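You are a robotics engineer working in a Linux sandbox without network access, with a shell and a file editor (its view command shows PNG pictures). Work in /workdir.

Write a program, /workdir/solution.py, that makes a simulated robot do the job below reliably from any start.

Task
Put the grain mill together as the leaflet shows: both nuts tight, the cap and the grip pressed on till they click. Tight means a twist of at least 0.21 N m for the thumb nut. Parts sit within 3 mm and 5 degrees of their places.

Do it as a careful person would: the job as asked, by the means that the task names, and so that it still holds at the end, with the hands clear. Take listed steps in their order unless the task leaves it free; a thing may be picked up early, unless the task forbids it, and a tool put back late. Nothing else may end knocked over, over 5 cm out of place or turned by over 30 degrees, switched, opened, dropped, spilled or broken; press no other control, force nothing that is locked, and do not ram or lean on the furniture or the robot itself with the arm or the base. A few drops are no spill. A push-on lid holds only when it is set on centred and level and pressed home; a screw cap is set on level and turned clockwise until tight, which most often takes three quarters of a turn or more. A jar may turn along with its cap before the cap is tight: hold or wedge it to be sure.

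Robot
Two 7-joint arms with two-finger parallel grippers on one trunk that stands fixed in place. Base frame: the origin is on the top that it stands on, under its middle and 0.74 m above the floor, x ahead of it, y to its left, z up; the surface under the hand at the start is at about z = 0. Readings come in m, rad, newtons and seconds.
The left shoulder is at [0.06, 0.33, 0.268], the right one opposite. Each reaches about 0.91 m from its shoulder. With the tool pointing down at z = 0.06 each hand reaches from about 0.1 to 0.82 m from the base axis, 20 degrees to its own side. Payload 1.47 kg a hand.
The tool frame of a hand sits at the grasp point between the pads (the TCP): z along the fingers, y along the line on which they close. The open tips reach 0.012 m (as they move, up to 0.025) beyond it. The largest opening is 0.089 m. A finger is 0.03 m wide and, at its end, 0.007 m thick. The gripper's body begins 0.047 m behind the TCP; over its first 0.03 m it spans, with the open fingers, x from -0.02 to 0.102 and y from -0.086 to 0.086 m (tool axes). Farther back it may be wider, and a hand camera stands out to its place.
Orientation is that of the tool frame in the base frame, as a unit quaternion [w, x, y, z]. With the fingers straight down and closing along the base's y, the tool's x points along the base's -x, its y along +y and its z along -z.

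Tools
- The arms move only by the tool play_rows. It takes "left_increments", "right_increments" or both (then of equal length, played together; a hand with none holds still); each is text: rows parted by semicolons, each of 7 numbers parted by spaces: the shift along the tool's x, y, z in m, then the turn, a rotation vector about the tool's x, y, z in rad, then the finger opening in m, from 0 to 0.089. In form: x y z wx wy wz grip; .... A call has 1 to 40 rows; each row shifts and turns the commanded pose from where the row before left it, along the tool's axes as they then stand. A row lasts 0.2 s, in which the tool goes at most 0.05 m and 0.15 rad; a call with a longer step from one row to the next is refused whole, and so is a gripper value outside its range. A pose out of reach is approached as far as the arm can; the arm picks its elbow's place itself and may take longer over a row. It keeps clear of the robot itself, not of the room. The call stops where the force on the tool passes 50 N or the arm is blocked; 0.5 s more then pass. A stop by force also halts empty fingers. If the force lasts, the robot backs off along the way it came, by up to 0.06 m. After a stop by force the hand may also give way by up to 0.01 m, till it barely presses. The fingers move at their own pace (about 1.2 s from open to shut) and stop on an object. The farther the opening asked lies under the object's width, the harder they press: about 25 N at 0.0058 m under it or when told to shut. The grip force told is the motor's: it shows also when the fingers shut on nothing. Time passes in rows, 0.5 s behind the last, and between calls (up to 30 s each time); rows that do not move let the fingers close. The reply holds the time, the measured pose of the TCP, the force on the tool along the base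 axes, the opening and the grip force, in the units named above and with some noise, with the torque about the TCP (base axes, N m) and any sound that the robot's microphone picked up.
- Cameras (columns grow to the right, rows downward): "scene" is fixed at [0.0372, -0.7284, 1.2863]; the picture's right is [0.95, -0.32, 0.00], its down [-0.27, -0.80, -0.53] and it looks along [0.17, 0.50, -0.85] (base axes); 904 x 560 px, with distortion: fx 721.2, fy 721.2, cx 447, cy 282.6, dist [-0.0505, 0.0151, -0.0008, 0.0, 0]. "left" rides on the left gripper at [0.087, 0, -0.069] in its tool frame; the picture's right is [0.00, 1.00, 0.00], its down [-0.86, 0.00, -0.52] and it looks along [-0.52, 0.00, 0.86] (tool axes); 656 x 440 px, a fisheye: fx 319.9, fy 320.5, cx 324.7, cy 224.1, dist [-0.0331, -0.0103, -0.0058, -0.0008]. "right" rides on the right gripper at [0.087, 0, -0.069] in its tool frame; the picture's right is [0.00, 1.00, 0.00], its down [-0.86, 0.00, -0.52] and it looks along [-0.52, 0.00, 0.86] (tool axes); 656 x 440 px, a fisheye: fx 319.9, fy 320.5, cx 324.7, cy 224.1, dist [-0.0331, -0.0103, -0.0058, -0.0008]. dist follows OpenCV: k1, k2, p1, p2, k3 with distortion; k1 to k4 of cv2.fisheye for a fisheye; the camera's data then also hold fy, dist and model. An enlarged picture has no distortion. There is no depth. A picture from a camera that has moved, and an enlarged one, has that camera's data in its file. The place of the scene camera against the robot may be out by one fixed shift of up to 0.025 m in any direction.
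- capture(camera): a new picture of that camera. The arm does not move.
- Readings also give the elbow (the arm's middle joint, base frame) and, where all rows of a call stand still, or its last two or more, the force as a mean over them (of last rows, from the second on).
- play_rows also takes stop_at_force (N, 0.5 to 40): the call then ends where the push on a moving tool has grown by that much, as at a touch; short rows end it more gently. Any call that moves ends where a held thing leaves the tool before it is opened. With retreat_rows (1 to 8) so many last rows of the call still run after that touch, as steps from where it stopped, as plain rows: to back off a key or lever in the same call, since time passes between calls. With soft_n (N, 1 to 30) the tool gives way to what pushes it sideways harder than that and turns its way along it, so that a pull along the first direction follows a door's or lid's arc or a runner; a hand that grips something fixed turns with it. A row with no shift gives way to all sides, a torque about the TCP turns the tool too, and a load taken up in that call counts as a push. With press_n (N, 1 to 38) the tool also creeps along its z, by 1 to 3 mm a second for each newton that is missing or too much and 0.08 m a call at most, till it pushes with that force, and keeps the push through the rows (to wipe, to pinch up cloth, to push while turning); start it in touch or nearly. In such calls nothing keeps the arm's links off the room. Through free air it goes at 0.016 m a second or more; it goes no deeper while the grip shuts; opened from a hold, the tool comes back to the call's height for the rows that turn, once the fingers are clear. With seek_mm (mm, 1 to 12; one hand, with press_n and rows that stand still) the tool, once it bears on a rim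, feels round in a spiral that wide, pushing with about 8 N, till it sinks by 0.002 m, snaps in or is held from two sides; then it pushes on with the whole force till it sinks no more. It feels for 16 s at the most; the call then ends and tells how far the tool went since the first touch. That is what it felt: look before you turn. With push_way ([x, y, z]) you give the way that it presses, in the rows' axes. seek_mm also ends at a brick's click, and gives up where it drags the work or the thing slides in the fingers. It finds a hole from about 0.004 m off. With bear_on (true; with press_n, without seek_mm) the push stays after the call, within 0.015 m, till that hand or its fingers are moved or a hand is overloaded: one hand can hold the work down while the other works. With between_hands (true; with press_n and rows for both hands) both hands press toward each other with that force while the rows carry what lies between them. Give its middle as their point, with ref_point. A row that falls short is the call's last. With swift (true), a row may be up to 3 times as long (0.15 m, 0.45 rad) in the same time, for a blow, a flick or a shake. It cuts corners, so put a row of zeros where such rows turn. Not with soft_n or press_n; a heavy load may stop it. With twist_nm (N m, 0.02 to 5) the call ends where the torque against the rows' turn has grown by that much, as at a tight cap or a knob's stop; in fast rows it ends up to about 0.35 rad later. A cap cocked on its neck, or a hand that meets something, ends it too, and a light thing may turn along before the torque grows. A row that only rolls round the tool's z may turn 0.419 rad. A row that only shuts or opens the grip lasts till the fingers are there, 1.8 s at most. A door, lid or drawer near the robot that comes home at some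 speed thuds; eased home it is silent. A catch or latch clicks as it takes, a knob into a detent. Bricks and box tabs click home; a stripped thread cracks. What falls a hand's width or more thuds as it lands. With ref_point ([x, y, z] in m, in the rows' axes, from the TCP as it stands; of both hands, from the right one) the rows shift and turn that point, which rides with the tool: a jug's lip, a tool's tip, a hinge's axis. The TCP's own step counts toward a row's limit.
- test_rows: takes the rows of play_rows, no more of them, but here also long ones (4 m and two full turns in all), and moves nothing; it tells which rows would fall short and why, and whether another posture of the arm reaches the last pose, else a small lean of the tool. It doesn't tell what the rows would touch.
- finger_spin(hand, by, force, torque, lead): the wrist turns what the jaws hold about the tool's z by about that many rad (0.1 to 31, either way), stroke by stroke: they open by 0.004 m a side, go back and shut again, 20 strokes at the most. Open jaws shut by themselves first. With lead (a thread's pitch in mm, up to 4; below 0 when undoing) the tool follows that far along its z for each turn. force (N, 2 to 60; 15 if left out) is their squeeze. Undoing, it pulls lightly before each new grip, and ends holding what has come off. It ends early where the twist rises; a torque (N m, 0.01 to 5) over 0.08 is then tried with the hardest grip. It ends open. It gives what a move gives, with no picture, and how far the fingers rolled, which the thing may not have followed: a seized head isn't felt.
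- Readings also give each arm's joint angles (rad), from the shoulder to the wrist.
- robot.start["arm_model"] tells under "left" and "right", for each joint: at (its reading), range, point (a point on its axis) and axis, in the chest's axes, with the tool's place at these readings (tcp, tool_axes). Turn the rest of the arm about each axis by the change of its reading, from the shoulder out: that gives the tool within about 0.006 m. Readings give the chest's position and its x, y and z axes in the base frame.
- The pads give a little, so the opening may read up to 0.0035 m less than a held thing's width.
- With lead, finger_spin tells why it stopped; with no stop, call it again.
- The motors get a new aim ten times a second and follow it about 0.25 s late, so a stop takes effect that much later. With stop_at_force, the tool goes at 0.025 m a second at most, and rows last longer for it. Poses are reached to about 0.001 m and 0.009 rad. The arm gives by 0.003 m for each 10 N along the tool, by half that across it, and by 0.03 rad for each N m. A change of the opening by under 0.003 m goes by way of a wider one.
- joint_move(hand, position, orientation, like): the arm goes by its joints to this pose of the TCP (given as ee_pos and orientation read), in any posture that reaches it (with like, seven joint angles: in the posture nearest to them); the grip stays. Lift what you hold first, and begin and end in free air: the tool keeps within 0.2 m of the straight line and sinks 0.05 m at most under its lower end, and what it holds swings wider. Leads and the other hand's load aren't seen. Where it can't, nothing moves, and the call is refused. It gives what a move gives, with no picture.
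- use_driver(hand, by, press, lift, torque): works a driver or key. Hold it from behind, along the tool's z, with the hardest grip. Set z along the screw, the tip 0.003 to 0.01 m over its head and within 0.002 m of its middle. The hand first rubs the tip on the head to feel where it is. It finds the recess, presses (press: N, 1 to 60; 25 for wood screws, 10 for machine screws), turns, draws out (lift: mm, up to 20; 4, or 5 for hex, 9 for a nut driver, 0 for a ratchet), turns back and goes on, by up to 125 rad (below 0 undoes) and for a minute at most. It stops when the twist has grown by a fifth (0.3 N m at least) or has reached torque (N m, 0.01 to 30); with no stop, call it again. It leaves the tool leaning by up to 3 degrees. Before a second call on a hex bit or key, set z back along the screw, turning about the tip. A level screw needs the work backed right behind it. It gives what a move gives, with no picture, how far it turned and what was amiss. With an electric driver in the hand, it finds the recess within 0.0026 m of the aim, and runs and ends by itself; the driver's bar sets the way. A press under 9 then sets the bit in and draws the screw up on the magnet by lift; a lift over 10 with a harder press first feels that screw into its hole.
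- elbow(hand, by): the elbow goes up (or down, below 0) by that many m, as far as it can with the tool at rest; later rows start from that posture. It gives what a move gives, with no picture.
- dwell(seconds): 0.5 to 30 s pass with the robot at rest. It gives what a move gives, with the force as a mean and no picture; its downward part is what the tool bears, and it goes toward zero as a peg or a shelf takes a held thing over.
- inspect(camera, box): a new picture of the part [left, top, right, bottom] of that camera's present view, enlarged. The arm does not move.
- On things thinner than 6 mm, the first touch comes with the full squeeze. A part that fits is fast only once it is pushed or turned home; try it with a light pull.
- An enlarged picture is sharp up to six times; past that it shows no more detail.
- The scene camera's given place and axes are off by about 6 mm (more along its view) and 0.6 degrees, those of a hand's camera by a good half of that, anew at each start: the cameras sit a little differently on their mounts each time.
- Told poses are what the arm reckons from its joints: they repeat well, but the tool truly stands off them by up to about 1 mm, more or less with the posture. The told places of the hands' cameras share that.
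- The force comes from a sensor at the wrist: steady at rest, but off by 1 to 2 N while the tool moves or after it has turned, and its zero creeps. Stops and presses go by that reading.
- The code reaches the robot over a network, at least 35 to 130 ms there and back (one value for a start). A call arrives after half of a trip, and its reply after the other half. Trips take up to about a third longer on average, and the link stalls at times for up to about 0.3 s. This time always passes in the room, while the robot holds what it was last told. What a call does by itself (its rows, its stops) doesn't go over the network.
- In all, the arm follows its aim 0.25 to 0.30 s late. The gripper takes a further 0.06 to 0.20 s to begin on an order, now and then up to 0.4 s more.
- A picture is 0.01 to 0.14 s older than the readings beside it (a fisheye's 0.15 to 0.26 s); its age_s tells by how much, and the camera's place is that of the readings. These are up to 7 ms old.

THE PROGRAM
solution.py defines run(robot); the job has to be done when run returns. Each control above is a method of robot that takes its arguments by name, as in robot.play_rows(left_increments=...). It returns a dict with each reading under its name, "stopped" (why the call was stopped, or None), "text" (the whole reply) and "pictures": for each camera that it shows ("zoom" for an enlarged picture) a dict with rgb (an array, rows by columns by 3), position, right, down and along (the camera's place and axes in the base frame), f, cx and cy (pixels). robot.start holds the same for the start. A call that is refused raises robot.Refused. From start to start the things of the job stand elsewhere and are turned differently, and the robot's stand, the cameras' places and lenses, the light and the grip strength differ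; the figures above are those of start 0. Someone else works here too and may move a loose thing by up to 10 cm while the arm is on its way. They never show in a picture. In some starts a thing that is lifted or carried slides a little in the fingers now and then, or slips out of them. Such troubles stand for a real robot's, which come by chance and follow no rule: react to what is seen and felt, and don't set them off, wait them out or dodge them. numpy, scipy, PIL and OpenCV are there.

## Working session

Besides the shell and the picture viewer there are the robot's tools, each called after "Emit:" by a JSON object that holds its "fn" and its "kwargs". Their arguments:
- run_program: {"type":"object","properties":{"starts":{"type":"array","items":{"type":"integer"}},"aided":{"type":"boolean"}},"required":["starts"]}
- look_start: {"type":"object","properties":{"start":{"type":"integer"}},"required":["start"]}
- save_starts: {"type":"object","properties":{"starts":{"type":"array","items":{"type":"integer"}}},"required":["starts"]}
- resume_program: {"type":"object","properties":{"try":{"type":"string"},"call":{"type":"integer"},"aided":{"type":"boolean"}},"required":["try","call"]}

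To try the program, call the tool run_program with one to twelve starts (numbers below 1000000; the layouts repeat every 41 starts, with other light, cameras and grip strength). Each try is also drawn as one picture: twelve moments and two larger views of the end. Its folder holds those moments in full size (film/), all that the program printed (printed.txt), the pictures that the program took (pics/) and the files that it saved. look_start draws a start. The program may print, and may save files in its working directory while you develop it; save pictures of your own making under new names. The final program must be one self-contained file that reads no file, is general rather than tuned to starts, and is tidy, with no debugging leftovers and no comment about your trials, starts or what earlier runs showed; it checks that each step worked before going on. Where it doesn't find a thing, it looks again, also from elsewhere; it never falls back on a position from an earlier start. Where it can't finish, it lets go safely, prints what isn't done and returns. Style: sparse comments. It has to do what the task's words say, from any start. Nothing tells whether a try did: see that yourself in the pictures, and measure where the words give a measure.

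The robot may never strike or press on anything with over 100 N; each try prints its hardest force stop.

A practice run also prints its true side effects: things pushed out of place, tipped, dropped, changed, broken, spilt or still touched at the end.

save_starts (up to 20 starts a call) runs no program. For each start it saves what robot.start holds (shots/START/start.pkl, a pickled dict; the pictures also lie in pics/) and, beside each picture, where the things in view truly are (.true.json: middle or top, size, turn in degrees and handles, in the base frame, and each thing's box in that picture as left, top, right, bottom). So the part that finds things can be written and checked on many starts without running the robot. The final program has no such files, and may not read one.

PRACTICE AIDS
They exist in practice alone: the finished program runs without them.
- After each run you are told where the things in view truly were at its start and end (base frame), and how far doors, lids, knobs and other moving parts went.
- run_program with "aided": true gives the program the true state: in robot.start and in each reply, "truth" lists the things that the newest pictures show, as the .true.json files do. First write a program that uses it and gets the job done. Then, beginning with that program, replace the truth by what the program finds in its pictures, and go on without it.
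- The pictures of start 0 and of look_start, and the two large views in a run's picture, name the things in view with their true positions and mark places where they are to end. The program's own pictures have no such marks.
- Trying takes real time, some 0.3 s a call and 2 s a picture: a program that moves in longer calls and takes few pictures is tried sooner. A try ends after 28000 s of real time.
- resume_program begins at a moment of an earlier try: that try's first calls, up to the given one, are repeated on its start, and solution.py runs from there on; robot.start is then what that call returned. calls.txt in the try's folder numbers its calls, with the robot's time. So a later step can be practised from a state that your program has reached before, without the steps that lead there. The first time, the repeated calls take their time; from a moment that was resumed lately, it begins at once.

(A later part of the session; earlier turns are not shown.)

```bash
cd /workdir && cat src/g_room.py src/f_arm.py
```

```text
# ---------------------------------------------------------------- the room

SWIVELS = np.array([0, 0.3, -0.3, 0.6, -0.6, 1, -1])
CRUISE = 275  # height of the tool between two places


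def distances(points, obstacles, limit):
    """How far each point is from the nearest obstacle, up to limit."""
    nearest = np.full(len(points), float(limit))
    low, high = points.min(0), points.max(0)
    for shape, pose in obstacles:
        middle = apply(pose, shape.middle)
        if norm(middle - middle.clip(low, high)) < shape.radius + limit:
            local = (points - pose[:3, 3]) @ pose[:3, :3]
            near = np.maximum(shape.low - local, local - shape.high).max(1) < nearest
            if near.any():
                nearest[near] = np.minimum(nearest[near], shape.distance(local[near]))
    return nearest


def robot_stand(arms):
    pole = Shape().drum(50, 0, 85).box((-135, 65), both(30), (80, 102))
    shapes = [pole.solid(np.vstack([ring(20, 100), ring(20, 900, -143)]))]
    for x, y, _ in (arm.chain.shoulder for arm in arms):
        shapes.append(Shape().drum(64, 0, 12, x, y).drum(48, 12, 215, x, y)
                      .box((x - 85, x), (y - 25, y + 25), (0, 70)))
    return [(shape, np.eye(4)) for shape in shapes]


def keep_out(arms):
    """The zones round its own stand into which the robot refuses to put a hand."""
    column, clamp = Shape().drum(68, 0, 180).drum(96, 180, 340), Shape().box((-145, 76), both(41), (70, 113))
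    return [(clamp, np.eye(4)), *((column, shift(*arm.chain.shoulder[:2])) for arm in arms)]


def raised(pose, height):
    return shift(z=max(0.0, height - pose[2, 3])) @ pose


@dataclass(eq=False)
class Stance:
    """A way down to a piece of work: tool poses from the highest on, and the joint angles at the highest."""
    cost: float
    arm: Arm
    leg: np.ndarray
    q: np.ndarray


def cheapest(stances):
    best = min(stances, key=lambda stance: stance.cost, default=None)
    if best is None or best.cost == np.inf:
        raise Trouble('no free way to it')
    return best


class Room:
    """What stands where, and the arms' ways among it."""

    def __init__(self, robot):
        self.arms = [Arm(robot, side) for side in ('left', 'right')]
        self.mill, self.rack = make_mill(), make_rack()
        self.parts = [make_drawer(), make_bush(), make_bed(), make_spindle(), make_runner(), make_worm(),
                      make_case(), make_hopper(), *map(make_pillar, RODS), make_bridge(), *map(make_nut, RODS),
                      make_crank(), make_cap(), make_grip()]
        self.fixtures, self.keep_out = robot_stand(self.arms), keep_out(self.arms)
        self.corner, self.random = np.array([2000.0, 2000.0]), np.random.default_rng(0)
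        self.active, self.stance, self.dead_ends = self.arms[0], None, []

    def part(self, name):
        return next(part for part in self.parts if part.name == name)

    def seat(self, part):
        crank = self.part('crank')
        swung = heading(crank.pose) - heading(self.mill.pose) if part.name == 'crank grip' and crank.fitted else 0
        return self.mill.pose @ turn(z=swung) @ part.seat

    def on_course(self, part, pose):
        """True if the part, at this pose, is on its seat or has begun to go onto it."""
        if part.seat is None:
            return False
        x, y, z = (inv(self.seat(part)) @ pose)[:3, 3]
        if part.name == 'meal drawer':
            return abs(x) < 6 and -105 < y < 5 and abs(z) < 5
        return np.hypot(x, y) < 6 and -5 < z < part.gates[0] + 3 and lean(pose) < 10

    def assembly(self):
        return [self.mill, *(part for part in self.parts if part.fitted)]

    def loose(self):
        held = [arm.load for arm in self.arms]
        return [part for part in self.parts if part.pose is not None and not part.fitted and part not in held]

    def obstacles(self, *ignored):
        ignored += tuple(arm.load for arm in self.arms)
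        return self.fixtures + [(thing.shape, thing.pose) for thing in (self.mill, self.rack, *self.parts)
                                if thing.pose is not None and thing not in ignored]

    def floor(self, point):
        """The height of the table, rack or mill under the point."""
        heights = np.array([0, 8, DECK])
        ground = [(thing.shape, thing.pose) for thing in (self.mill, self.rack) if thing.pose is not None]
        return heights[np.sum(distances(corners(*point[:2, None], (4, 50)), ground, 1) < 0)]

    def other(self, arm):
        return self.arms[arm is self.arms[0]]

    def rest(self, arm):
        """Where the arm waits while the other one works."""
        x, y, _ = arm.chain.shoulder
        out = min(250 * arm.sign, self.corner[1] - 160 - y)
        pose = hand_at((x + 210, y + out, 460 - 0.25 * abs(out)), 180)
        return Stance(0, arm, pose[None], arm.chain.postures(pose[None], 0)[0][0])

    def hand_gaps(self, tools, cloud, obstacles, limit=15):
        points = np.vstack([apply(tool, cloud) for tool in tools])
        return distances(points, obstacles, limit).reshape(len(tools), -1).min(1)

    def arm_gaps(self, arm, q, other_q):
        """For each posture, the gap between the arm's links and all else."""
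        balls, others = arm.balls(q), self.other(arm).balls(other_q)[0]
        gaps = distances(balls[:, 2:-3].reshape(-1, 3), self.obstacles(), 130).reshape(len(balls), -1)
        gaps = np.minimum(gaps, balls[:, 2:-3, 2]) - BALL_RADII[2:-3]
        mutual = norm(balls[:, :, None] - others, axis=3) - BALL_RADII - BALL_RADII[:, None]
        own = norm(balls[:, 14:, None] - balls[:, None, :4], axis=3) - BALL_RADII[:4] - BALL_RADII[14:, None]
        return np.min([gaps.min(1), mutual.min((1, 2)) - 10, own.min((1, 2)) - 35], axis=0)

    def stances(self, arm, legs, costs=0.0):
        """For each leg, the best posture in which the arm can follow it."""
        legs, costs = np.array(legs), np.zeros(len(legs)) + costs
        for tried in self.dead_ends:
            apart = norm((legs[:, -1] - tried.leg[-1]) * (60, 60, 60, 1), axis=(1, 2))
            costs += 8 * ramp(apart, 60, 20) * (tried.arm is arm)
        stances = [Stance(np.inf, arm, leg, None) for leg in legs]
        open_legs = np.flatnonzero(costs < np.inf)
        if not len(open_legs):
            return stances
        poses, swivel = np.repeat(legs[open_legs], len(SWIVELS), 0), np.tile(SWIVELS, len(open_legs))
        waiting = self.rest(self.other(arm)).q
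        q, slack = arm.chain.postures(poses[:, -1], swivel)
        gap = self.arm_gaps(arm, q, waiting)
        rising = list(poses.swapaxes(0, 1))[-2::-1]
        if len(rising) > 1:
            rising[-1:] = np.linspace(*rising[-2:], 4)[1:]
        for pose in rising:
            lower, (q, more) = q, arm.chain.solve(pose, q, 10, keep_swivel=False)
            smooth = (abs(q - lower).max(1) < 2) & (abs(q - lower)[:, 4] < 0.9) & (abs(q[:, 4]) < 2)
            slack = np.minimum(slack, np.where(smooth, more, -1))
            gap = np.minimum(gap, self.arm_gaps(arm, q, waiting))
        wrist = poses[:, -1, :2, 3] - 247 * poses[:, -1, :2, 2] - arm.chain.shoulder[:2]
        cost = (1.5 * abs(swivel) + 0.15 * abs(q[:, 6]) + 4 * ramp(slack, 0.6, 0.1) + 4 * ramp(gap, 60, 10)
                + 3 * ramp(abs(norm(wrist, axis=1) - 390), 80, 350) + 4 * ramp(abs(q[:, :5:2]), 1.3, 2.5).sum(1))
        cost = np.where((slack > 0.08) & (gap > 10), cost, np.inf).reshape(len(open_legs), -1)
        for i, row, postures in zip(open_legs, cost, q.reshape(len(open_legs), -1, 7)):
            stances[i] = Stance(costs[i] + row.min(), arm, legs[i], postures[row.argmin()])
        return stances

    def crowding(self, leg, opening, obstacles):
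        """The cost of the hand's nearness to the obstacles along a leg."""
        cloud, obstacles = gripper(opening).cloud, obstacles + self.keep_out
        tools = (tool for upper, lower in zip(leg[-2::-1], leg[::-1]) for tool in between(lower, upper, 6))
        tool, least = leg[-1], 12 * (apply(leg[-1], cloud)[:, 2].min() > 0.3)
        while tool is not None and least > 0.3:
            gap = self.hand_gaps([tool], cloud, obstacles, 50)[0]
            tool, least = next(itertools.islice(tools, max(0, int(gap / 6)), None), None), min(least, gap)
        return 8 * ramp(least, 12, 0) ** 2 if least > 0.3 else np.inf

    def screened(self, hand, point, obstacles):
        """True if something stands between the hand's camera and the point."""
        return distances(np.linspace(apply(hand, MOUNT[:3, 3]), point, 40), obstacles, 1).min() < 0

    def scraping(self, leg, cloud, obstacles):
        """The same for a held part, which may touch things where the leg ends."""
        tools = [tool for upper, lower in zip(leg, leg[1:]) for tool in between(upper, lower, 18)]
        gaps = self.hand_gaps(tools, cloud, obstacles, 30)
        least = gaps.min() + max(0, 2 - gaps[-1])
        cost = 3 * ramp(gaps.min(), 8, 0) + 3 * ramp(gaps[0], 30, 10) + 20 * ramp(least, 1.5, -0.5)
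        return cost if least > -0.5 else np.inf

    def sweep(self, arm, start, goal):
        """Tool poses and joint angles of an even move of the joints."""
        count = int((abs(goal - start) * (1, 1, 1, 1, 0.6, 0.6, 0.25)).max() / 0.06) + 3
        q = np.linspace(start, goal, count)
        return arm.chain.forward(q)[0], q

    def clearances(self, arm, q):
        """For each posture in mid-air, the gaps round the hand, round the columns and round the links."""
        tools, cloud = arm.chain.forward(q)[0], gripper(round(arm.width)).cloud[::4]
        if arm.load:
            cloud = np.vstack([cloud, apply(arm.hold, arm.load.shape.cloud[::3])])
        low = (tools[:, 2, :3] @ cloud.T).min(1) + tools[:, 2, 3]
        return np.array([np.minimum(self.hand_gaps(tools, cloud, self.obstacles(), 40), low - 70),
                         self.hand_gaps(tools, cloud, self.keep_out, 25) + 15,
                         self.arm_gaps(arm, q, self.other(arm).q)])

    def passable(self, arm, start, goal):
        clearances = self.clearances(arm, self.sweep(arm, start, goal)[1])
        return all(gaps.min() > min(25, gaps[0] - 3, gaps[-1] - 3) for gaps in clearances)

    def route(self, arm, goal, detour=False):
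        """Postures to pass on the way to goal: the shortest free path through a cloud of random ones."""
        if not detour and self.passable(arm, arm.q, goal):
            return []
        blend = self.random.uniform(-0.4, 1.4, (500, 1)).clip(0, 1)
        vias = arm.q + blend * (goal - arm.q) + self.random.normal(0, (0.6, 0.4, 0.4, 0.4, 0.3, 0.3, 0.3), (500, 7))
        vias = vias.clip(arm.chain.low + 0.15, arm.chain.high - 0.15)
        nodes = np.vstack([arm.q, goal, vias[(self.clearances(arm, vias) > 35).all(0) & (vias[:, 3] > 0.8)][:70]])
        lengths = (norm(nodes[:, None] - nodes, axis=2) + 0.5) ** 1.2
        lengths[0, 1] = lengths[1, 0] = np.inf
        free = functools.lru_cache(None)(lambda a, b: self.passable(arm, nodes[a], nodes[b]))
        for _ in range(600):
            following, path = dijkstra(lengths, indices=1, return_predecessors=True)[1], [0]
            while following[path[-1]] >= 0:
                path.append(following[path[-1]])
            blocked = [edge for edge in zip(path, path[1:]) if not free(*edge)]
            if path[-1] == 1 and not blocked:
                return nodes[path[1:-1]]
            for a, b in blocked:
                lengths[a, b] = lengths[b, a] = np.inf
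        raise Trouble(f'the {arm.side} arm finds no way')

    def swing(self, arm, goal, pose=None, splits=4):
        """Moves by the joints, in pieces short enough for the tool to keep near a straight line."""
        tools, q = self.sweep(arm, arm.q, goal)
        way = tools[:, :3, 3]
        bulge = norm(way - np.linspace(way[0], way[-1], len(way)), axis=1).max()
        straight = bulge < 130 and way[:, 2].min() > way[[0, -1], 2].min() - 30
        if straight and arm.swing(tools[-1] if pose is None else pose, goal):
            return True
        halves = (q[len(q) // 2], None), (goal, pose)
        return splits > 0 and all(self.swing(arm, *half, splits - 1) for half in halves)

    def travel(self, stance):
        arm = stance.arm
        if abs(arm.q - stance.q).max() < 0.1 and norm(arm.pose[:3, 3] - stance.leg[0][:3, 3]) < 3:
            return
        for attempt in range(4):
            route = self.route(arm, stance.q, attempt > 0)
            if all(self.swing(arm, q) for q in route) and self.swing(arm, stance.q, stance.leg[0]):
                return
            arm.move(shift(z=30 * (arm.aim[2, 3] < 420)) @ arm.aim, stop_at_force=8)
        raise Trouble(f'the {arm.side} arm cannot go there')

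    def go(self, stance):
        """Brings the stance's arm to the top of its leg, with the other one out of the way."""
        self.travel(self.rest(self.other(stance.arm)))
        self.active, self.stance = stance.arm, stance
        self.dead_ends.append(stance)
        self.travel(stance)
        if len(stance.leg) > 2 and not stance.arm.reaches(*stance.leg[1:], *stance.leg[1::-1]):
            raise Trouble('the hand cannot get there')
        return self.dead_ends.pop().arm


# ---------------------------------------------------------------- the arms

class Lost(Trouble):
    """A part is not where it was thought to be."""


# link, centre in the zero posture (from the right shoulder) and radius of the balls that fill an arm
LINK_BALLS = np.array([
    (0, 0, 0, 0, 56), (1, 0, 72, 0, 56), (1, 0, 72, 80, 55), (1, 0, 20, 150, 55), (2, 0, -10, 215, 54),
    (2, 10, -50, 265, 54), (2, 52, -72, 293, 52), (3, 52, 0, 293, 52), (3, 10, -72, 340, 50),
    (3, -25, -55, 390, 48), (3, -25, 0, 395, 50), (3, -25, 0, 465, 48), (4, -25, -30, 530, 38),
    (4, -25, -58, 580, 36), (4, -25, -52, 635, 46), (5, -25, 10, 635, 50), (5, -101, 0, 625, 48),
    (5, -101, 0, 690, 45), (5, -101, 0, 725, 42)], float)
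HAND_BALLS = np.array([(0, -45, -50, 45), (0, 45, -50, 45), (88, 0, -84, 24)], float)
BALL_RADII = np.r_[LINK_BALLS[:, 4], HAND_BALLS[:, 3]]


class Arm:
    """One arm: its readings, its camera and its plain moves."""

    def __init__(self, robot, side):
        self.robot, self.side, self.sign = robot, side, 1 if side == 'left' else -1
        self.chain = Chain(robot.start, side)
        self.load, self.grasp, self.hold, self.clamp, self.heard = None, None, None, None, ''
        self.read(robot.start)
        self.aim, self.grip, self.trail = self.pose.copy(), OPEN, []
        self.mount, self.base = MOUNT.copy(), None
        self.lens = robot.start['pictures'][side]
        self.cast = colour_cast(self.lens['rgb'])
        self.ball_links = np.r_[LINK_BALLS[:, 0].astype(int), 6, 6, 6]
        zero = self.chain.links(np.zeros(7))[0]
        centres = [apply(inv(zero[link]), self.chain.shoulder + centre * (1, -self.sign, 1))
                   for link, centre in zip(self.ball_links, LINK_BALLS[:, 1:4])]
        self.ball_centres = np.vstack([centres, apply(self.chain.tool, HAND_BALLS[:, :3])])

    def balls(self, q):
        links = self.chain.links(q)[:, self.ball_links]
        return (links[..., :3, :3] @ self.ball_centres[:, :, None])[..., 0] + links[..., :3, 3]

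    def read(self, reply):
        self.reply = reply
        self.pose = shift(*np.multiply(reply[self.side + '_ee_pos'], 1000))
        self.pose[:3, :3] = Rotation.from_quat(np.roll(reply[self.side + '_orientation'], -1)).as_matrix()
        self.q = np.array(reply[self.side + '_joint angles'])
        self.width = 1000 * reply[self.side + '_grip_width']
        self.force = np.array(reply[self.side + '_contact_force'])
        self.torque = reply[self.side + '_ft_torque'][2]
        self.heard += str(reply.get('heard', ''))

    def capture(self):
        time.sleep(0.2)
        return View(self.robot.capture(camera=self.side)['pictures'][self.side], self)

    def zoom(self, point, radius):
        local = apply(inv(self.pose @ self.mount), point)
        size = np.array(self.lens['rgb'].shape[1::-1])
        half = np.clip(self.lens['f'] * np.arctan2(radius, norm(local)), 40, size[0] / 2)
        half = np.minimum(half, size / 2)
        centre = project(self.lens, local).clip(half, size - half)
        time.sleep(0.2)
        box = [int(v) for v in (*(centre - half), *(centre + half))]
        return View(self.robot.inspect(camera=self.side, box=box)['pictures']['zoom'], self)

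    def arrive(self, aim):
        """Notes where a call has left the hand, and whether it still has its load."""
        miss, give = self.pose[:3, 3] - aim[:3, 3], 0.8 + 0.3 * norm(self.force)
        self.aim = shift(*miss - miss.clip(-give, give)) @ aim if norm(miss) < 5 else self.pose.copy()
        if self.load:
            self.load.pose = self.pose @ self.hold
            if abs(self.width - self.clamp) > 3 or 'left the tool' in str(self.reply['stopped']):
                self.load.pose = None
                self.load.lose()
                self.load = None
                raise Lost('it slipped out of the fingers')

    def rows(self, poses):
        steps = [inv(a) @ b for a, b in zip([self.aim, *poses], poses)]
        rows = [(*step[:3, 3] / 1000, *np.radians(rotvec(step)), self.grip / 1000) for step in steps]
        return {self.side + '_increments': ';'.join(' '.join(f'{value:.6f}' for value in row) for row in rows)}

    def line(self, goals, step):
        poses = [self.aim]
        for goal, length in zip(goals, np.broadcast_to(step, len(goals))):
            poses += between(poses[-1], goal, length)
        return poses[1:]

    def reaches(self, *goals):
        return 'fall short' not in self.robot.test_rows(**self.rows(self.line(goals, 30)[:40]))['text']

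    def play(self, poses, **options):
        """Plays one row to each pose. False if a touch that was waited for ended the call."""
        self.trail.append(self.aim)
        self.read(self.robot.play_rows(**self.rows(poses), **options))
        stopped = self.reply['stopped']
        if 'press_n' in options or stopped and 'twist_nm' in options:
            self.arrive(self.pose.copy())
        elif stopped:
            self.arrive(min([self.aim, *self.line(poses, 0.2)], key=lambda pose: norm(pose - self.pose)))
        else:
            self.arrive(poses[-1])
        short = 'out of reach' in self.reply['text'] and norm(self.pose - poses[-1]) > 5
        if short or (stopped and not options):
            raise Trouble(f'the {self.side} arm was held up')
        return not stopped

    def move(self, *goals, step=35.0, **options):
        poses = self.line(goals, step)
        first = (len(poses) - 1) % 40 + 1
        return all(self.play(poses[max(0, end - 40):end], **options) for end in range(first, len(poses) + 1, 40))

    def retreat(self):
        """Goes back up the way it came down."""
        for pose in self.trail[::-1]:
            if pose[2, 3] > self.aim[2, 3] - 2 and norm(pose[:3, 3] - self.aim[:3, 3]) > 5:
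                self.move(pose, step=12 if self.load else 25)
        self.trail = []

        self.grip = float(np.clip(opening, 0, OPEN))
        self.play([self.aim])

    def press(self, force, poses=None, **options):
        """Pushes straight down while it goes through the poses."""
        self.play(poses or [self.aim] * 4, press_n=force, push_way=(-self.aim[2, :3]).tolist(), **options)

    def roll(self, angle, step=22.0, pitch=0.0, **options):
        angles = np.linspace(0, angle, max(1, int(np.ceil(abs(angle) / step))) + 1)[1:]
        return self.play([self.aim @ shift(z=pitch * a / 360) @ turn(z=a) for a in angles], **options)

    def swing(self, pose, q):
        quaternion = np.roll(Rotation.from_matrix(pose[:3, :3]).as_quat(), 1)
        try:
            self.read(self.robot.joint_move(hand=self.side, position=(pose[:3, 3] / 1000).tolist(),
                                            orientation=quaternion.tolist(), like=q.tolist()))
        except self.robot.Refused:
            return False
        self.trail = []
        self.arrive(self.pose.copy() if self.reply['stopped'] else pose)
        if self.reply['stopped']:
            raise Trouble(f'the {self.side} arm was held up')
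        return True


def between(start, goal, step):
    """Poses along the straight way, at most step and 8 degrees apart."""
    way, spin = goal[:3, 3] - start[:3, 3], rotvec(inv(start) @ goal)
    n = int(max(1, np.ceil(norm(way) / step), np.ceil(norm(spin) / 8)))
    return [shift(*way * k) @ start @ turn(*spin * k) for k in np.arange(1, n + 1) / n]
```

```bash
cd /workdir && cat src/h_eyes.py
```

```text
# ---------------------------------------------------------------- finding things

RACK_PLACES = {'spindle': [shift(-85, 0, 10)], 'pillar': [shift(0, 0, 8), shift(75, 0, 8)],
               'bridge bar': [shift(0, 60, 20)]}
LIKELY, SURE = 0.35, 0.58  # scores of a fit: the share of a part's edges that the picture shows


def promising(part, score):
    """Whether a fit is worth a closer look. A part that leans on something fits badly at first."""
    return score > (0.2 if part.strayed and part.vivid else LIKELY)


class Eyes:
    """Finds and measures things with the hand cameras."""

    def __init__(self, room):
        self.room, self.maybes = room, []

    def find_mill(self):
        room, mill = self.room, self.room.mill
        views = [View(arm.lens, arm) for arm in room.arms]
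        for x, arm in itertools.product((330, 230, 430, None), room.arms):
            guesses = [search(view, mill, [mill.lying(300, 0, yaw) for yaw in range(-98, -81, 4)], 250, 2.5, 1)[0]
                       for view in views]
            score, guess = best_of(guesses)
            if score > 0.5:
                mill.pose = best_of([fit([view], mill.shape, guess, (9, 9, 0, 0, 0, 2), 3) for view in views])[1]
                return self.find_surroundings(views)
            if x:
                room.travel(cheapest(room.stances(arm, [[hand_at((x, 130 * arm.sign, 400))]])))
                views.append(arm.capture())
        raise Trouble('the base of the mill was not found')

    def find_surroundings(self, views):
        """The two walls show as dark lines at the table's edge, the leaflet by its white margin."""
        room, origin = self.room, self.room.mill.pose[:3, 3]
        for axis, (out, along) in enumerate(itertools.permutations(np.eye(3)[:2])):
            line = np.arange(50, 400, 15)[:, None] * along
            offsets = origin + np.arange(330, 750, 4)[:, None] * out
            foot = contrast(views, np.vstack([line + 25 * out, line - 25 * out]), np.vstack([line, line]), offsets)[1]
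            room.corner[axis] = foot[axis] - 15
            room.fixtures.append((Shape().box((0, 500), both(1500), (0, 1500)),
                                  shift(*room.corner[axis] * out) @ turn(z=90 * axis)))
        margins = [Shape().frame((-grow, 305 + grow), both(214 + grow), 0, 12).points for grow in (-4, 7)]
        offsets = origin + corners(np.arange(120, 290, 5), np.arange(-420, -40, 5), (0,))
        stands = [turn(z=yaw) @ turn(y=-59) for yaw in range(-12, 13, 3)]
        _, foot, stand = best_of([(*contrast(views, *(apply(stand, m) for m in margins), offsets), stand)
                                  for stand in stands])
        room.fixtures.append((Shape().box((0, 315), both(224), (-150, 5)), shift(*foot) @ stand))

    def calibrate(self, arm):
        """Finds how the camera sits on the hand, from views of the mill's base from four sides."""
        room, mill = self.room, self.room.mill
        deck, views = apply(mill.pose, (0, 0, DECK)), []
        for yaw, tilt in ((45, 0), (135, 0), (225, 0), (315, 0), (0, 32)):
            hands = [(hand_at(deck, yaw + more, tilt), abs(more) / 15) for more in range(-45, 46, 15)]
            legs = [[hand @ shift(z=-back) for back in (230, 170)] for hand, _ in hands]
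            costs = [cost + room.crowding(leg, OPEN, room.obstacles()) for leg, (_, cost) in zip(legs, hands)]
            with contextlib.suppress(Trouble):
                stance = cheapest(room.stances(arm, legs, costs))
                views.append(room.go(stance).zoom(deck + (0, 0, 30), 130))
                if yaw in (135, 315):
                    arm.move(stance.leg[1])
                    views.append(arm.zoom(deck + (0, 0, 30), 130))
        self.align(arm, views)

    def align(self, arm, views):
        mill, seen = self.room.mill, []
        level = mill.lying(*mill.pose[:2, 3], heading(mill.pose))
        for view in views:
            guess = search(view, mill, [mill.pose @ turn(z=a) for a in (-1.5, 0, 1.5)], 25, 1.2, 1)[0][1]
            score, pose = fit([view], mill.shape, guess, (5, 5, 4, 1, 1, 2), 2)
            if score > 0.4:
                seen.append((view, inv(view.camera) @ pose))
        marks = corners(both(60), both(40), (DECK, 150))
        spread = (5, 5, 9, 0.6, 0.6, 0.6, 9, 9, 0.3, 0.03, 0.03, 2)

        def misses(v):
            gaps = [apply(view.tool @ MOUNT @ twist(v[:6]) @ local, marks) - apply(level @ twist(v[6:]), marks)
                    for view, local in seen]
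            return np.r_[np.ravel(gaps), v / spread]

        def model(v):
            mount, base = MOUNT @ twist(rough[:6] + v[:6]), level @ twist(rough[6:] + v[6:12])
            return [inv(view.tool @ twist(w) @ mount) @ base for view, w in zip(views, v[12:].reshape(-1, 6))]

        if len(seen) < 4:
            raise Trouble(f'the {arm.side} camera could not be calibrated')
        rough = least_squares(misses, np.zeros(12), loss='soft_l1').x
        arm.mount = MOUNT @ twist(rough[:6])
        sights = [(view, *view.edges(mill.shape, level @ twist(rough[6:]))) for view in views]
        play = [np.repeat((0.15, 0.03), 3) * (1 if lean(view.tool) > 170 else 3) for view in views]
        values = rough + adjust(sights, model, np.r_[spread, np.ravel(play)], narrowing(1))[0][:12]
        arm.mount, mill.pose = MOUNT @ twist(values[:6]), level @ twist(values[6:])
        arm.base = mill.pose

    def look_at(self, point, distance=300.0, side=None):
        """Brings a hand over the point, the camera toward side if one is asked for."""
        room, obstacles, stances = self.room, self.room.obstacles(), []
        legs, costs = [], []
        for yaw, tilt in itertools.product(range(0, 360, 30), (0, -15, -35, 15)):
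            hand = hand_at(point, yaw, tilt) @ shift(z=-distance)
            ray = np.linspace(apply(hand, MOUNT[:3, 3]), point, 20)[:-4]
            cost = room.crowding([hand], OPEN, obstacles) + abs(tilt + 5) / 15
            cost += 5 * (distances(ray, obstacles, 9).min() < 8) + (0 if side is None else abs(wrap(yaw - side)) / 30)
            legs.append([hand])
            costs.append(cost)
        for arm in room.arms:
            stances += [s for s in room.stances(arm, legs, costs) if s.cost < np.inf]
        for stance in sorted(stances, key=lambda s: s.cost + 0.4 * norm(s.q - s.arm.q))[:3]:
            with contextlib.suppress(Trouble):
                return room.go(stance)
        raise Trouble('no hand can look there')

    def judge(self, views, part, guess, width=1.0, propped=False):
        """Fits a loose part that lies flat or is propped up by something. Gives a score and its pose."""
        tip = 1.0 if part.name in RACK_PLACES else 0.1
        spread = (3, 3, 3, 3, 3, 9) if propped else (3, 3, 0.4, tip, tip, 9)
        pivot = guess if lean(guess) < 5 else shift(*part.focus(guess))
        play = 0.4 * (len(views) > 1)
        score, pose = fit(views, part.shape, guess, spread, width, pivot, self.room.obstacles(part), play)
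        for weight, (colour, points) in [(0.6, (part.hue(pose), part.probes))] + [(0.5, part.mark)] * bool(part.mark):
            score *= 1 - weight + weight * max(view.colour_match(colour, apply(pose, points)) for view in views)
        return score, pose

    def examine(self, view, part, guess):
        """The best pose of the part near the guess, in any heading."""
        cell = float(np.clip(part.shape.radius / 45, 0.4, 1.2))
        poses = [guess, *(pose for _, pose in search(view, part, part.spins(guess, 4 * cell), 10, cell))]
        poses += [pose @ turn(z=180) for pose in poses if part.period == 360 and lean(pose) < 5]
        return best_of([self.judge([view], part, pose, 2.5 * cell) for pose in poses])

    def grounded(self, view, part, pose, point):
        """Shifts the pose to where the part is seen at point and lies on what is under it."""
        middle, ray = apply(pose, part.shape.middle), view.camera[:3, 3] - point
        height = self.room.floor(point) + middle[2] - part.bottom(pose)
        return shift(*point + ray * (height - point[2]) / ray[2] - middle) @ pose

    def readings(self, view, part, guess):
        """Fits near the guess; for a part that has strayed, in each of the ways in which it can lie."""
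        rests = part.rests if part.strayed and part.shape.radius < 60 else ()
        guesses = [guess, *(self.grounded(view, part, rest, apply(guess, part.shape.middle)) for rest in rests)]
        return [self.examine(view, part, pose) for pose in guesses]

    def likeliest(self, views, part, results):
        """A fit counts for more if it rests on more edges."""
        def evidence(result):
            return (result[0] - LIKELY) * sum(len(view.edges(part.shape, result[1])[0]) for view in views) ** 0.5
        return max(results, key=evidence)

    def identify(self, arm, part, guess):
        view = self.close_up(arm, part, guess, 18)
        return self.likeliest([view], part, self.readings(view, part, guess))

    def triangulate(self, views, part, pose):
        """Fits a pose from the first view to all of them, at any height and slope if it does not lie flat."""
        middle = apply(pose, part.shape.middle)
        flat = self.grounded(views[0], part, part.flat(pose), middle)
        results = [self.judge(views, part, start, 1.5) for start in (flat, pose)]
        crowded = distances(apply(flat, part.shape.cloud), self.room.obstacles(part), 15).min() < 12
        if crowded and best_of(results)[0] < SURE + 0.1:
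            score, propped = self.prop(views, part, pose)
            results.append((score - 0.05, propped))
        return best_of(results)

    def prop(self, views, part, pose):
        """Fits a part that leans on something: from guesses at many heights and slopes, then round the best."""
        middle, centre = apply(pose, part.shape.middle), shift(*part.shape.middle)
        size, ray = part.shape.high - part.shape.low, unit(views[0].camera[:3, 3] - middle)
        axle = unit(np.cross(ray, pose[:3, np.argmax(size)]))
        starts = [shift(*middle + far * ray) @ turn(*pitch * axle) @ shift(*-middle) @ pose
                  for far in range(-8, 37, 4) for pitch in range(-20, 21, 5)]
        starts, results = starts + (carve(views, part, pose) if part.vivid else []), [(0.0, pose)]
        for _ in range(6):
            results += [self.judge(views, part, start, 2, True) for start in starts
                        if -6 < part.bottom(start) < self.room.floor(middle) + 28
                        and min(abs(lean(start) - lean(rest)) for rest in part.rests) < 60]
            steps = self.room.random.normal(0, (2, 2, 3, *14 * (size / size.max()) ** 0.8), (16, 6))
            starts = [best_of(results)[1] @ centre @ twist(step) @ inv(centre) for step in steps]
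        return best_of(results)

    def verify(self, part, guess):
        """Looks from close by, and from three sides if the part has strayed. Gives a score and its pose."""
        distance = 200 + part.shape.radius / 2
        arm = self.look_at(apply(guess, part.shape.middle), distance)
        views = [self.close_up(arm, part, guess, 18)]
        results, side = self.readings(views[0], part, guess), heading(arm.pose @ DOWN)
        score, pose = self.likeliest(views, part, results)
        if not part.strayed or not promising(part, score):
            return score, pose
        for further in (120, 240):
            arm = self.look_at(apply(pose, part.shape.middle), distance, side + further)
            views.append(self.close_up(arm, part, pose, 25))
        results = [self.triangulate(views, part, pose) for score, pose in results if promising(part, score)]
        return self.likeliest(views, part, results)

    def free(self, part, pose):
        """False where the part would stand inside something else."""
        others = self.room.obstacles(part, self.room.rack)
        core = part.shape.middle + 0.8 * (part.shape.cloud[::3] - part.shape.middle)
        return np.mean(distances(apply(pose, core), others, 1) < 0) < 0.25 or self.room.on_course(part, pose)

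    def in_sight(self, arm, point, *ignored):
        """False if the point is outside the camera's view or behind something."""
        camera, size = arm.pose @ arm.mount, np.array(arm.lens['rgb'].shape[1::-1])
        blockers = [*self.room.obstacles(*ignored), (gripper(round(arm.width)), arm.pose)]
        framed = (abs(project(arm.lens, apply(inv(camera), point)) - size / 2) < size / 2 - 15).all()
        return framed and distances(np.linspace(camera[:3, 3], point, 80)[12:], blockers, 1).min() > 0

    def slid(self, view, part, score, guess):
        """The best fit of a lying rod along the line of the guess, either way round."""
        starts = [guess @ shift(z=along) for along in range(-30, 31, 10)]
        starts += [spun(start, part.focus(start), 180) for start in starts]
        fitness, pose = best_of([self.judge([view], part, start, 3) for start in starts])
        return (score + fitness) / 2, pose

    def hints(self, view, part, centre, reach):
        """Scores and poses of what looks like the part from afar."""
        room, hints = self.room, []
        cell = float(np.clip(part.shape.radius / 25, 1.4, 1.8 if part.strayed else 2.5))
        for rest, level in itertools.product(part.rests, (0, DECK)) if part.strayed else [(part.rests[0], 0)]:
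            rod, found = part.hue(rest) == 'steel', []
            poses = part.spins(shift(z=level) @ part.lying(*centre[:2], rest=rest), (2 if rod else 3.5) * cell)
            for score, pose in search(view, part, poses, reach, cell, 14 if rod else 8):
                step = room.floor(part.focus(pose)) - level if part.strayed else 0
                pose = shift(z=step) @ pose
                if abs(step) < 10 and self.free(part, pose) and self.in_sight(view.arm, part.focus(pose), room.rack):
                    found.append(self.slid(view, part, score, pose) if rod else (score, pose))
            hints += sorted(found, key=lambda hint: -hint[0])[:5 if rod else 3]
        if part.strayed and part is next(other for other in room.parts if not other.fitted):
            hints += [(0.5, room.seat(part) @ shift(z=height)) for height in {0, *part.gates}]
        return hints + [(0.6, part.last)] * (part.last is not None)

    def scan(self, arm, centre, reach, wanted):
        """Searches round centre for those of the wanted things that have no pose."""
        view, doubts, known = arm.capture(), [], len(self.maybes)
        hints = [(score, part, pose) for part in wanted if part.pose is None
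                 for score, pose in self.hints(view, part, centre, reach) if score > 0.45]
        for _, part, guess in sorted(hints, key=lambda hint: -hint[0]):
            if part.pose is None and self.free(part, guess) and self.in_sight(arm, part.focus(guess), self.room.rack):
                score, pose = self.identify(arm, part, guess)
                if score > SURE and not part.strayed and self.free(part, pose):
                    self.settle(part, pose)
                elif promising(part, score):
                    doubts.append((score, part, pose))
        for _, part, guess in sorted(doubts, key=lambda doubt: -doubt[0])[:len(wanted) + 4]:
            checked = any(other is part and norm(part.focus(pose) - part.focus(guess)) < 12
                          for _, other, pose in self.maybes[known:])
            if part.pose is None and self.free(part, guess) and not checked:
                with contextlib.suppress(Trouble):
                    score, pose = self.verify(part, guess)
                    self.maybes.append((score, part, pose))
                    self.accept(SURE if part.strayed else SURE - 0.11)

    def accept(self, least):
        for score, part, pose in sorted(self.maybes, key=lambda maybe: -maybe[0]):
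            if score > least and part.pose is None and self.free(part, pose):
                self.settle(part, pose)

    def settle(self, thing, pose):
        thing.pose = shift(z=max(0, -thing.bottom(pose))) @ pose
        if thing is self.room.rack:
            for name, places in RACK_PLACES.items():
                for part, place in zip((p for p in self.room.parts if p.name == name), places):
                    part.pose = part.pose if part.fitted else pose @ place

    def survey(self, wanted, first=()):
        """Looks over the table, spot by spot and then again from other sides, till all wanted things are found."""
        x, y = self.room.mill.pose[:2, 3]
        spots = [(x + dx, y + dy) for dx, dy in ((20, -280), (-170, -160), (170, -40), (-170, 130), (10, 330),
                                                 (210, 250), (-180, 430), (-150, -450), (140, -450), (240, 450))]
        self.maybes = []
        for side, distance in ((None, 340), (180, 280), (90, 280), (0, 280)):
            for spot in (*first, *spots):
                if all(part.pose is not None for part in wanted):
                    return
                with contextlib.suppress(Trouble):
                    self.scan(self.look_at((*spot[:2], 0), distance, side), spot, 190, wanted)
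            self.accept(SURE - 0.07)

    def explore(self):
        room = self.room
        self.find_mill()
        for arm in room.arms:
            self.calibrate(arm)
        self.survey([room.rack, *(part for part in room.parts if part.name not in RACK_PLACES)])

    def review(self, spot):
        """Checks the loose parts round the spot, and searches for all that are missing."""
        room = self.room
        arm = self.look_at((*spot[:2], 0))
        for part in room.loose():
            if norm(part.pose[:2, 3] - spot[:2]) < 190 and self.in_sight(arm, part.focus(part.pose), part):
                try:
                    self.track(arm, part, SURE if part.strayed else LIKELY)
                except Lost:
                    part.lose()
        missing = [part for part in room.parts if part.pose is None]
        places = [part.last[:3, 3] for part in missing if part.last is not None]
        self.survey(missing, [spot, *(place for place in places if norm((place - spot)[:2]) > 80)])

    def close_up(self, arm, part, pose, margin=10.0):
        return arm.zoom(apply(pose, part.shape.middle), 1.1 * part.shape.radius + margin)

    def track(self, arm, part, least=LIKELY):
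        """Measures a loose part anew, as it may have been moved."""
        view = self.close_up(arm, part, part.pose, 15)
        results = [self.judge([view], part, part.pose, 1.5)]
        if results[0][0] < SURE + 0.1:
            results += [self.judge([view], part, shift(*way) @ part.pose, 1.5) for way in ring(2.5, 0, n=6)]
            results.append(self.examine(view, part, part.pose))
        score, pose = best_of(results)
        if score < least:
            raise Lost('it is no longer where it was')
        self.settle(part, part.nearest(pose, part.pose))

    def sight_load(self, arm, wide=True):
        """Measures how the part sits in the fingers: it may have slid down or swung round the pads."""
        part = arm.load
        view, pads = self.close_up(arm, part, arm.pose @ arm.hold), arm.pose @ shift(z=12)
        step = min(4.0, np.degrees(2.5 / norm(apply(arm.hold, part.shape.hull), axis=1).max()))

        def attempt(slide, swing, roll=0):
            start = pads @ shift(*slide) @ turn(roll, swing) @ shift(z=-12) @ arm.hold
            score, pose = fit([view], part.shape, start, (0.7, 0.3, 0.7, 0.3, 1.5, 1.0), 1.2, pads)
            if part.vivid and norm(slide) > 7:
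                score -= 0.2 * ramp(view.colour_match(part.colour, apply(pose, part.probes)), 0.8, 0.4)
            return score - 0.03 * slide.any() - 0.015 * min(2, abs(swing) / step), pose

        drops, swings = np.arange(0, 10, 3)[:, None] * -arm.pose[2, :3], np.arange(-2, 3) * step
        near = itertools.product(apply(turn(y=-45), corners(range(-6, 7, 2), (0,), (-2.5, 0, 2.5))), swings)
        far = [*itertools.product(corners(range(-15, 16, 3), (0,), range(0, 25, 3)), 2 * swings),
               *itertools.product(drops, np.arange(-24, 25, 1.5 * step)),
               *itertools.product(drops, swings, (-8, -4, 4, 8))]
        score, pose = best_of(itertools.starmap(attempt, itertools.product(drops, swings)))
        for moves, enough, margin in ((near, SURE + 0.08, 0.04), (far, SURE, 0.06)):
            if wide and score < enough:
                better, moved = best_of(itertools.starmap(attempt, moves))
                score, pose = best_of([(score, pose), (better - margin, moved)])
        if score > LIKELY:
            arm.hold = inv(arm.pose) @ pose
        return score

    def sight_mill(self, arm, views):
        """Measures where the mill, with all that is on it, stands by this arm's present reckoning."""
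        room, mill = self.room, self.room.mill
        score, pose = fit(views, mill.shape, arm.base, (0.7, 0.7, 0.5, 0.05, 0.05, 0.2), 1.2,
                          arm.base @ shift(z=DECK), room.obstacles(mill))
        change = (pose if score > LIKELY + 0.05 else arm.base) @ inv(mill.pose)
        for thing in room.assembly():
            thing.pose = change @ thing.pose
        return score

    def sight_fitted(self, part, views, spread=(0.5, 0.5, 1.5, 1.5, 1.5, 3)):
        spread = np.multiply(spread, (1, 1, 1, 1, 1, bool(part.period)))
        results = [fit(views, part.shape, start, spread, 1.2, start, self.room.obstacles(part))
                   for start in part.pose @ part.plays]
        score, pose = self.likeliest(views, part, results)
        if score > LIKELY:
            part.pose = pose
        return score
```

```bash
cd /workdir && cat tmp/u1.py build.sh dev/ed.py; cat dev/hooks.py dev/main_job.py; cat src/a_math.py; ls runs | tail -15
```

```text
exec(open('/workdir/dev/env.py').read())
def load(run,n):
    rb=FakeRobot(0); rb.start=pickle.load(open(f'/workdir/runs/{run}/start.pkl','rb')); job=Job(rb)
    _restore(job.room,pickle.load(open(f'/workdir/runs/{run}/state_{n}.pkl','rb'))); return job
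#!/bin/bash
# build.sh [dev files...]
cd /workdir; cat src/*.py "$@" > solution.py; python -m py_compile solution.py && wc -l solution.py
def sub(p,*pairs):
    s=open(p).read()
    for a,b in pairs:
        assert s.count(a)==1,(p,a,s.count(a)); s=s.replace(a,b)
    open(p,'w').write(s)
def block(p,a,b,new):
    s=open(p).read(); i=s.index(a); j=s.index(b,i) if b else len(s); open(p,'w').write(s[:i]+new+s[j:])

# ================================================================ DEV HOOKS
import pickle as _pk, traceback as _tb, zlib as _zl, base64 as _b64
np.set_printoptions(precision=2, suppress=True, linewidth=220)
_D = dict(n=0, clock=0, views=[], truth={}, room=None)


def _log(*a):
    with open('log.txt', 'a') as f:
        print(f"[{_D['n']} {_D['clock']:.0f}s]", *a, file=f)


def _p(T):
    return f"({T[0,3]:.2f} {T[1,3]:.2f} {T[2,3]:.2f} h{heading(T):.1f} l{lean(T):.1f})"


def _d(T):
    return f"{T[:3,3]} {rotvec(T)}"


def _tr(part, pose):
    c = apply(pose, part.shape.middle)
    ts = [t for t in _D['truth'] or () if t['name'] == part.name and 'centre' in t]
    if not ts:
        return ''
    t = min(ts, key=lambda t: norm(np.multiply(t['centre'], 1000) - c))
    return f"TRUE off {(c - np.multiply(t['centre'], 1000)).round()} tilt {t.get('tilt')}"


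class _Spy:
    def __init__(s, robot):
        s._r, s.start, s.Refused = robot, robot.start, robot.Refused

    def __getattr__(s, name):
        f = getattr(s._r, name)

        def call(**k):
            try:
                r = f(**k)
            except s.Refused as e:
                _log('REFUSED', name, str(e)[:300])
                raise
            _D['n'] += 1
            _D['clock'] = r.get('clock', _D['clock'])
            if r.get('truth'):
                _D['truth'] = r['truth']
            if name == 'test_rows':
                'short' in r['text'] and _log('  test', r['text'][:300])
                return r
            known = ('clock', 'left_', 'right_', 'chest', 'left joints allow', 'right joints allow', 'stops so far', 'hardest press')
            extra = [l for l in r['text'].split('\n') if not l.startswith(known)]
            if name not in ('inspect', 'capture') and (extra or r['stopped']):
                _log('  .', name, {a: b for a, b in k.items() if 'incr' not in a and a not in ('position', 'orientation', 'like', 'push_way')}, ' | '.join(extra)[:700], *((r[k['hand']+'_ee_pos'], r[k['hand']+'_grip_width'], r[k['hand']+'_ft_torque'], r[k['hand']+'_contact_force'], r['stopped'], ) if name == 'finger_spin' else ()))
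            return r
        return call


def _after(owner, name, fn):
    old = getattr(owner, name) if not isinstance(owner, dict) else owner[name]

    def new(*a, **k):
        r = old(*a, **k)
        fn(r, *a, **k)
        return r
    if isinstance(owner, dict):
        owner[name] = new
    else:
        setattr(owner, name, new)


def _state(room):
    return dict(things=[(t.pose, t.fitted) for t in (room.mill, room.rack, *room.parts)], more=[(t.last, t.strayed) for t in room.parts], active=room.arms.index(room.active), corner=room.corner,
                fixtures=[(s.low, s.high, p) for s, p in room.fixtures[3:]],
                arms=[dict(base=a.base, mount=a.mount, cast=a.cast, aim=a.aim, grip=a.grip, hold=a.hold, clamp=a.clamp, trail=list(a.trail), grasp=a.grasp and dict(a.grasp.__dict__), q=a.q, pose=a.pose, width=a.width,
                           load=room.parts.index(a.load) if a.load else None) for a in room.arms])


def _restore(room, st):
    for t, (p, f) in zip((room.mill, room.rack, *room.parts), st['things']):
        t.pose, t.fitted = p, f
    for t, (l, s) in zip(room.parts, st.get('more', ())):
        t.last, t.strayed = l, s
    room.corner, room.active = st['corner'], room.arms[st.get('active', 0)]
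    room.fixtures = room.fixtures[:3] + [(Shape().box(*zip(lo, hi)), p) for lo, hi, p in st['fixtures']]
    for a, d in zip(room.arms, st['arms']):
        a.__dict__.update(d)
        a.grasp = Grasp(**d["grasp"]) if isinstance(d.get("grasp"), dict) else None
        a.load = None if d['load'] is None else room.parts[d['load']]


def _on_view(r, v, picture, arm):
    v.n = _D['n']
    with open('views.pkl', 'ab') as f:
        _pk.dump(dict(n=v.n, side=arm.side, lens={k: x for k, x in picture.items() if k != 'rgb'}, truth=_D['truth'],
                      png=cv2.imencode('.png', picture['rgb'][:, :, ::-1])[1].tobytes(), state=_state(_D['room'])), f)


def _install():
    _after(Room, '__init__', lambda r, room, robot: _D.update(room=room))
    _after(View, '__init__', _on_view)
    _after(Arm, 'swing', lambda r, a, pose, q: _log('  swing', a.side, r, pose[:3, 3].round(), 'q', a.q, 'dq', abs(a.q - q).max().round(2)))
    _after(Eyes, 'align', lambda r, e, a, views: _log('align', a.side, len(views), _d(inv(MOUNT) @ a.mount), _p(e.room.mill.pose)))
    _after(Eyes, 'examine', lambda r, e, v, part, g: _log('examine', part.name, _p(g), f'{r[0]:.2f}', _p(r[1])))
    _after(Eyes, 'identify', lambda r, e, a, part, g: part.strayed and _log('identify', part.name, f'{r[0]:.2f}', _p(r[1])))
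    _after(Eyes, 'verify', lambda r, e, part, g: _log('VERIFY', part.name, f'{r[0]:.2f}', _p(r[1]), _tr(part, r[1])))
    _after(Eyes, 'triangulate', lambda r, e, v, part, g: _log('  triang', part.name, _p(g), f'{r[0]:.2f}', _p(r[1])))
    _after(Part, 'lose', lambda r, part: _log('LOSE', part.name))
    _after(Eyes, 'find_surroundings', lambda r, e, v: _log('room', _p(e.room.mill.pose), e.room.corner, _p(e.room.fixtures[-1][1])))
    M = lambda T: _d(inv(_D['room'].mill.pose) @ T)
    _after(Eyes, 'track', lambda r, e, a, part, *x: _log('track', part.name, _p(part.pose), _tr(part, part.pose)))
    _after(Eyes, 'judge', lambda r, e, v, part, g, w=1, *x: w == 1.5 and _log('  judge', part.name, f'{r[0]:.2f}', _d(inv(g) @ r[1])))
    _after(Eyes, 'sight_load', lambda r, e, a, **k: _log('sight_load', f'{r:.2f}', _d(a.hold @ a.grasp.pose), 'w', round(a.width, 1)))
    _after(Eyes, 'sight_mill', lambda r, e, a, v: _log('sight_mill', f'{r:.2f}', _d(inv(a.base) @ e.room.mill.pose)))
    _after(Eyes, 'sight_fitted', lambda r, e, part, *a: _log('sight_fitted', part.name, f'{r:.2f}', M(part.pose)))
    def on_play(r, a, poses, **k):
        _log('  play', a.side, len(poses), {x: y for x, y in k.items() if x != 'push_way'}, r, 'at', a.pose[:3, 3], 'err', a.pose[:3, 3] - poses[-1][:3, 3], rotvec(a.pose @ inv(poses[-1])), 'F', a.force, 'w', round(a.width, 1), *(('T', a.torque, a.reply[a.side + '_gripper_force']) if 'twist_nm' in k else ()),
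             *(('part', M(a.pose @ a.hold)) if a.load else ()))
    _after(Arm, 'play', on_play)
    def on_plan(r, j, part, pose):
        _log('PLAN', part.name, r and (r[1].arm.side, round(r[0].width), round(180 - lean(r[0].pose)), round(r[1].cost), round(r[2].cost), round(heading(r[1].leg[-1] @ DOWN)), round(heading(r[2].leg[-1] @ DOWN))))
    _after(Job, 'plan', on_plan)
    old_fit = Job.fit_part
    def fit_part(j, part):
        _log('=====', part.name)
        _pk.dump(_state(j.room), open(f"state_{_D['n']}.pkl", 'wb'))
        return old_fit(j, part)
    Job.fit_part = fit_part
    old_rec = Job.recover
    def recover(j, part, trouble):
        _log('TROUBLE', part.name, repr(trouble), [f.name for f in _tb.extract_tb(trouble.__traceback__) if f.name not in ('new', 'assemble', 'fit_part', '<genexpr>', 'follow')])
        _pk.dump(_state(j.room), open(f"state_{_D['n']}.pkl", 'wb'))
        return old_rec(j, part, trouble)
    Job.recover = recover


def run(robot):
    _install()
    spy = _Spy(robot)
    resume = globals().get('_RESUME')
    if resume:
        n, start, st = _pk.loads(_zl.decompress(_b64.b64decode(resume)))
        spy.start = dict(start, **{k: v for k, v in robot.start.items() if k != 'pictures'})
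        _D['n'] = n
    _pk.dump(dict(spy.start), open('start.pkl', 'wb'))
    job = Job(spy)
    t = time.time()
    try:
        if resume:
            _restore(job.room, st)
        else:
            job.eyes.explore()
        if '_experiment' in globals():
            return _experiment(job, spy)
        job.assemble()
        for arm in job.room.arms:
            job.room.travel(job.room.rest(arm))
    except Exception as e:
        _log(_tb.format_exc())
        print('FAIL', repr(e))
    print('END', round(time.time() - t), sum(p.fitted for p in job.room.parts))
"""Puts the grain mill together. Lengths are in mm, angles in degrees, poses are 4 x 4 matrices."""
import contextlib
import functools
import itertools
import time
from dataclasses import dataclass

import cv2
import numpy as np
from scipy.optimize import least_squares
from scipy.sparse.csgraph import dijkstra
from scipy.spatial import ConvexHull
from scipy.spatial.transform import Rotation

norm = np.linalg.norm
inv = np.linalg.inv


class Trouble(Exception):
    """A step did not work."""


def shift(x=0.0, y=0.0, z=0.0):
    T = np.eye(4)
    T[:3, 3] = x, y, z
    return T


def turn(x=0.0, y=0.0, z=0.0):
    T = np.eye(4)
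    T[:3, :3] = cv2.Rodrigues(np.radians([x, y, z]))[0]
    return T


def twist(v):
    return shift(*v[:3]) @ turn(*v[3:])


def rotvec(T):
    return Rotation.from_matrix(T[:3, :3]).as_rotvec(degrees=True)


def apply(T, points):
    return np.asarray(points, float) @ T[:3, :3].T + T[:3, 3]


def heading(T):
    return np.degrees(np.arctan2(T[1, 0], T[0, 0]))


def lean(T):
    return np.degrees(np.arccos(np.clip(T[2, 2], -1, 1)))


def spun(pose, point, yaw):
    return shift(*point) @ turn(z=yaw) @ shift(*-point) @ pose


def wrap(angle, period=360.0):
    return (angle + period / 2) % period - period / 2


def unit(v):
    return v / np.maximum(norm(v, axis=-1, keepdims=True), 1e-12)


024_start88
024_start89
024_start90
024_start91
025_start100
025_start101
025_start85
025_start92
025_start93
025_start94
025_start95
025_start96
025_start97
025_start98
025_start99
```

```bash
cd /workdir && for d in runs/02[2-5]_*; do echo "$d $(grep -a -h 'END\|FAIL' $d/printed.txt | tr '\n' ' ' | cut -c1-100) $(tail -1 $d/log.txt | cut -c1-16) $(grep -ac TROUBLE $d/log.txt) $(grep -a '^\[' $d/log.txt | tail -1 | cut -d']' -f1)"; done
```

```text
runs/022_start41 FAIL Refused('row 1 steps farther than a row can; nothing moved') END 607 1   1 [174 334s
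runs/022_start44 FAIL Trouble('meal drawer: it lies where no hand can take it') END 2576 0   9 [322 965s
runs/022_start46 END 1848 16  [703 1191s]   sw 1 [703 1191s
runs/022_start47 END 2103 16  [803 1424s]   sw 2 [803 1424s
runs/022_start48 END 1998 16  [748 1281s]   sw 1 [748 1281s
runs/022_start49 END 1960 16  [733 1303s]   sw 1 [733 1303s
runs/022_start50 END 2110 16  [754 1364s]   sw 1 [754 1364s
runs/022_start51 END 1967 16  [730 1243s]   sw 0 [730 1243s
runs/023_start44 END 2552 16  [843 1575s]   sw 2 [843 1575s
runs/023_start52 END 2436 16  [787 1415s]   sw 1 [787 1415s
runs/023_start53 END 2374 16  [794 1362s]   sw 1 [794 1362s
runs/023_start54 END 2015 16  [737 1266s]   sw 0 [737 1266s
runs/023_start55 END 2514 16  [830 1546s]   sw 4 [830 1546s
runs/023_start56 END 2216 16  [782 1334s]   sw 2 [782 1334s
runs/023_start57 END 2007 16  [689 1222s]   sw 0 [689 1222s
runs/023_start58 END 2486 16  [846 1501s]   sw 4 [846 1501s
runs/023_start59 END 2309 16  [781 1392s]   sw 3 [781 1392s
runs/023_start60 END 2577 16  [837 1536s]   sw 1 [837 1536s
runs/024_start82 END 2113 16  [793 1371s]   sw 2 [793 1371s
runs/024_start83 END 2216 16  [834 1485s]   sw 3 [834 1485s
runs/024_start84 END 2109 16  [786 1336s]   sw 0 [786 1336s
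runs/024_start85 FAIL Trouble('crank grip: it is no longer where it was') END 8438 15   11 [2599 5218s
runs/024_start86 END 1817 16  [715 1163s]   sw 0 [715 1163s
runs/024_start87 END 1938 16  [729 1248s]   sw 0 [729 1248s
runs/024_start88 END 2093 16  [802 1411s]   sw 1 [802 1411s
runs/024_start89 END 1946 16  [755 1266s]   sw 1 [755 1266s
runs/024_start90 FAIL Trouble('bearing bush: it was not found') END 11058 1   9 [2817 6163s
runs/024_start91 END 1951 16  [740 1251s]   sw 0 [740 1251s
runs/025_start100 END 2253 16  [761 1254s]   sw 1 [761 1254s
runs/025_start101 END 2614 16  [823 1468s]   sw 2 [823 1468s
runs/025_start85 END 2181 16  [742 1258s]   sw 0 [742 1258s
runs/025_start92 END 2086 16  [736 1240s]   sw 0 [736 1240s
runs/025_start93 END 2456 16  [797 1423s]   sw 1 [797 1423s
runs/025_start94 END 2153 16  [755 1262s]   sw 0 [755 1262s
runs/025_start95 END 2526 16  [840 1451s]   sw 2 [840 1451s
runs/025_start96 FAIL Trouble('bearing bush: it slipped out of the fingers') END 10867 1   10 [675 2000s
runs/025_start97 END 2615 16  [826 1480s]   sw 6 [826 1480s
runs/025_start98 END 3001 16  [935 1715s]   sw 5 [935 1715s
runs/025_start99 END 2272 16  [762 1303s]   sw 1 [762 1303s
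```

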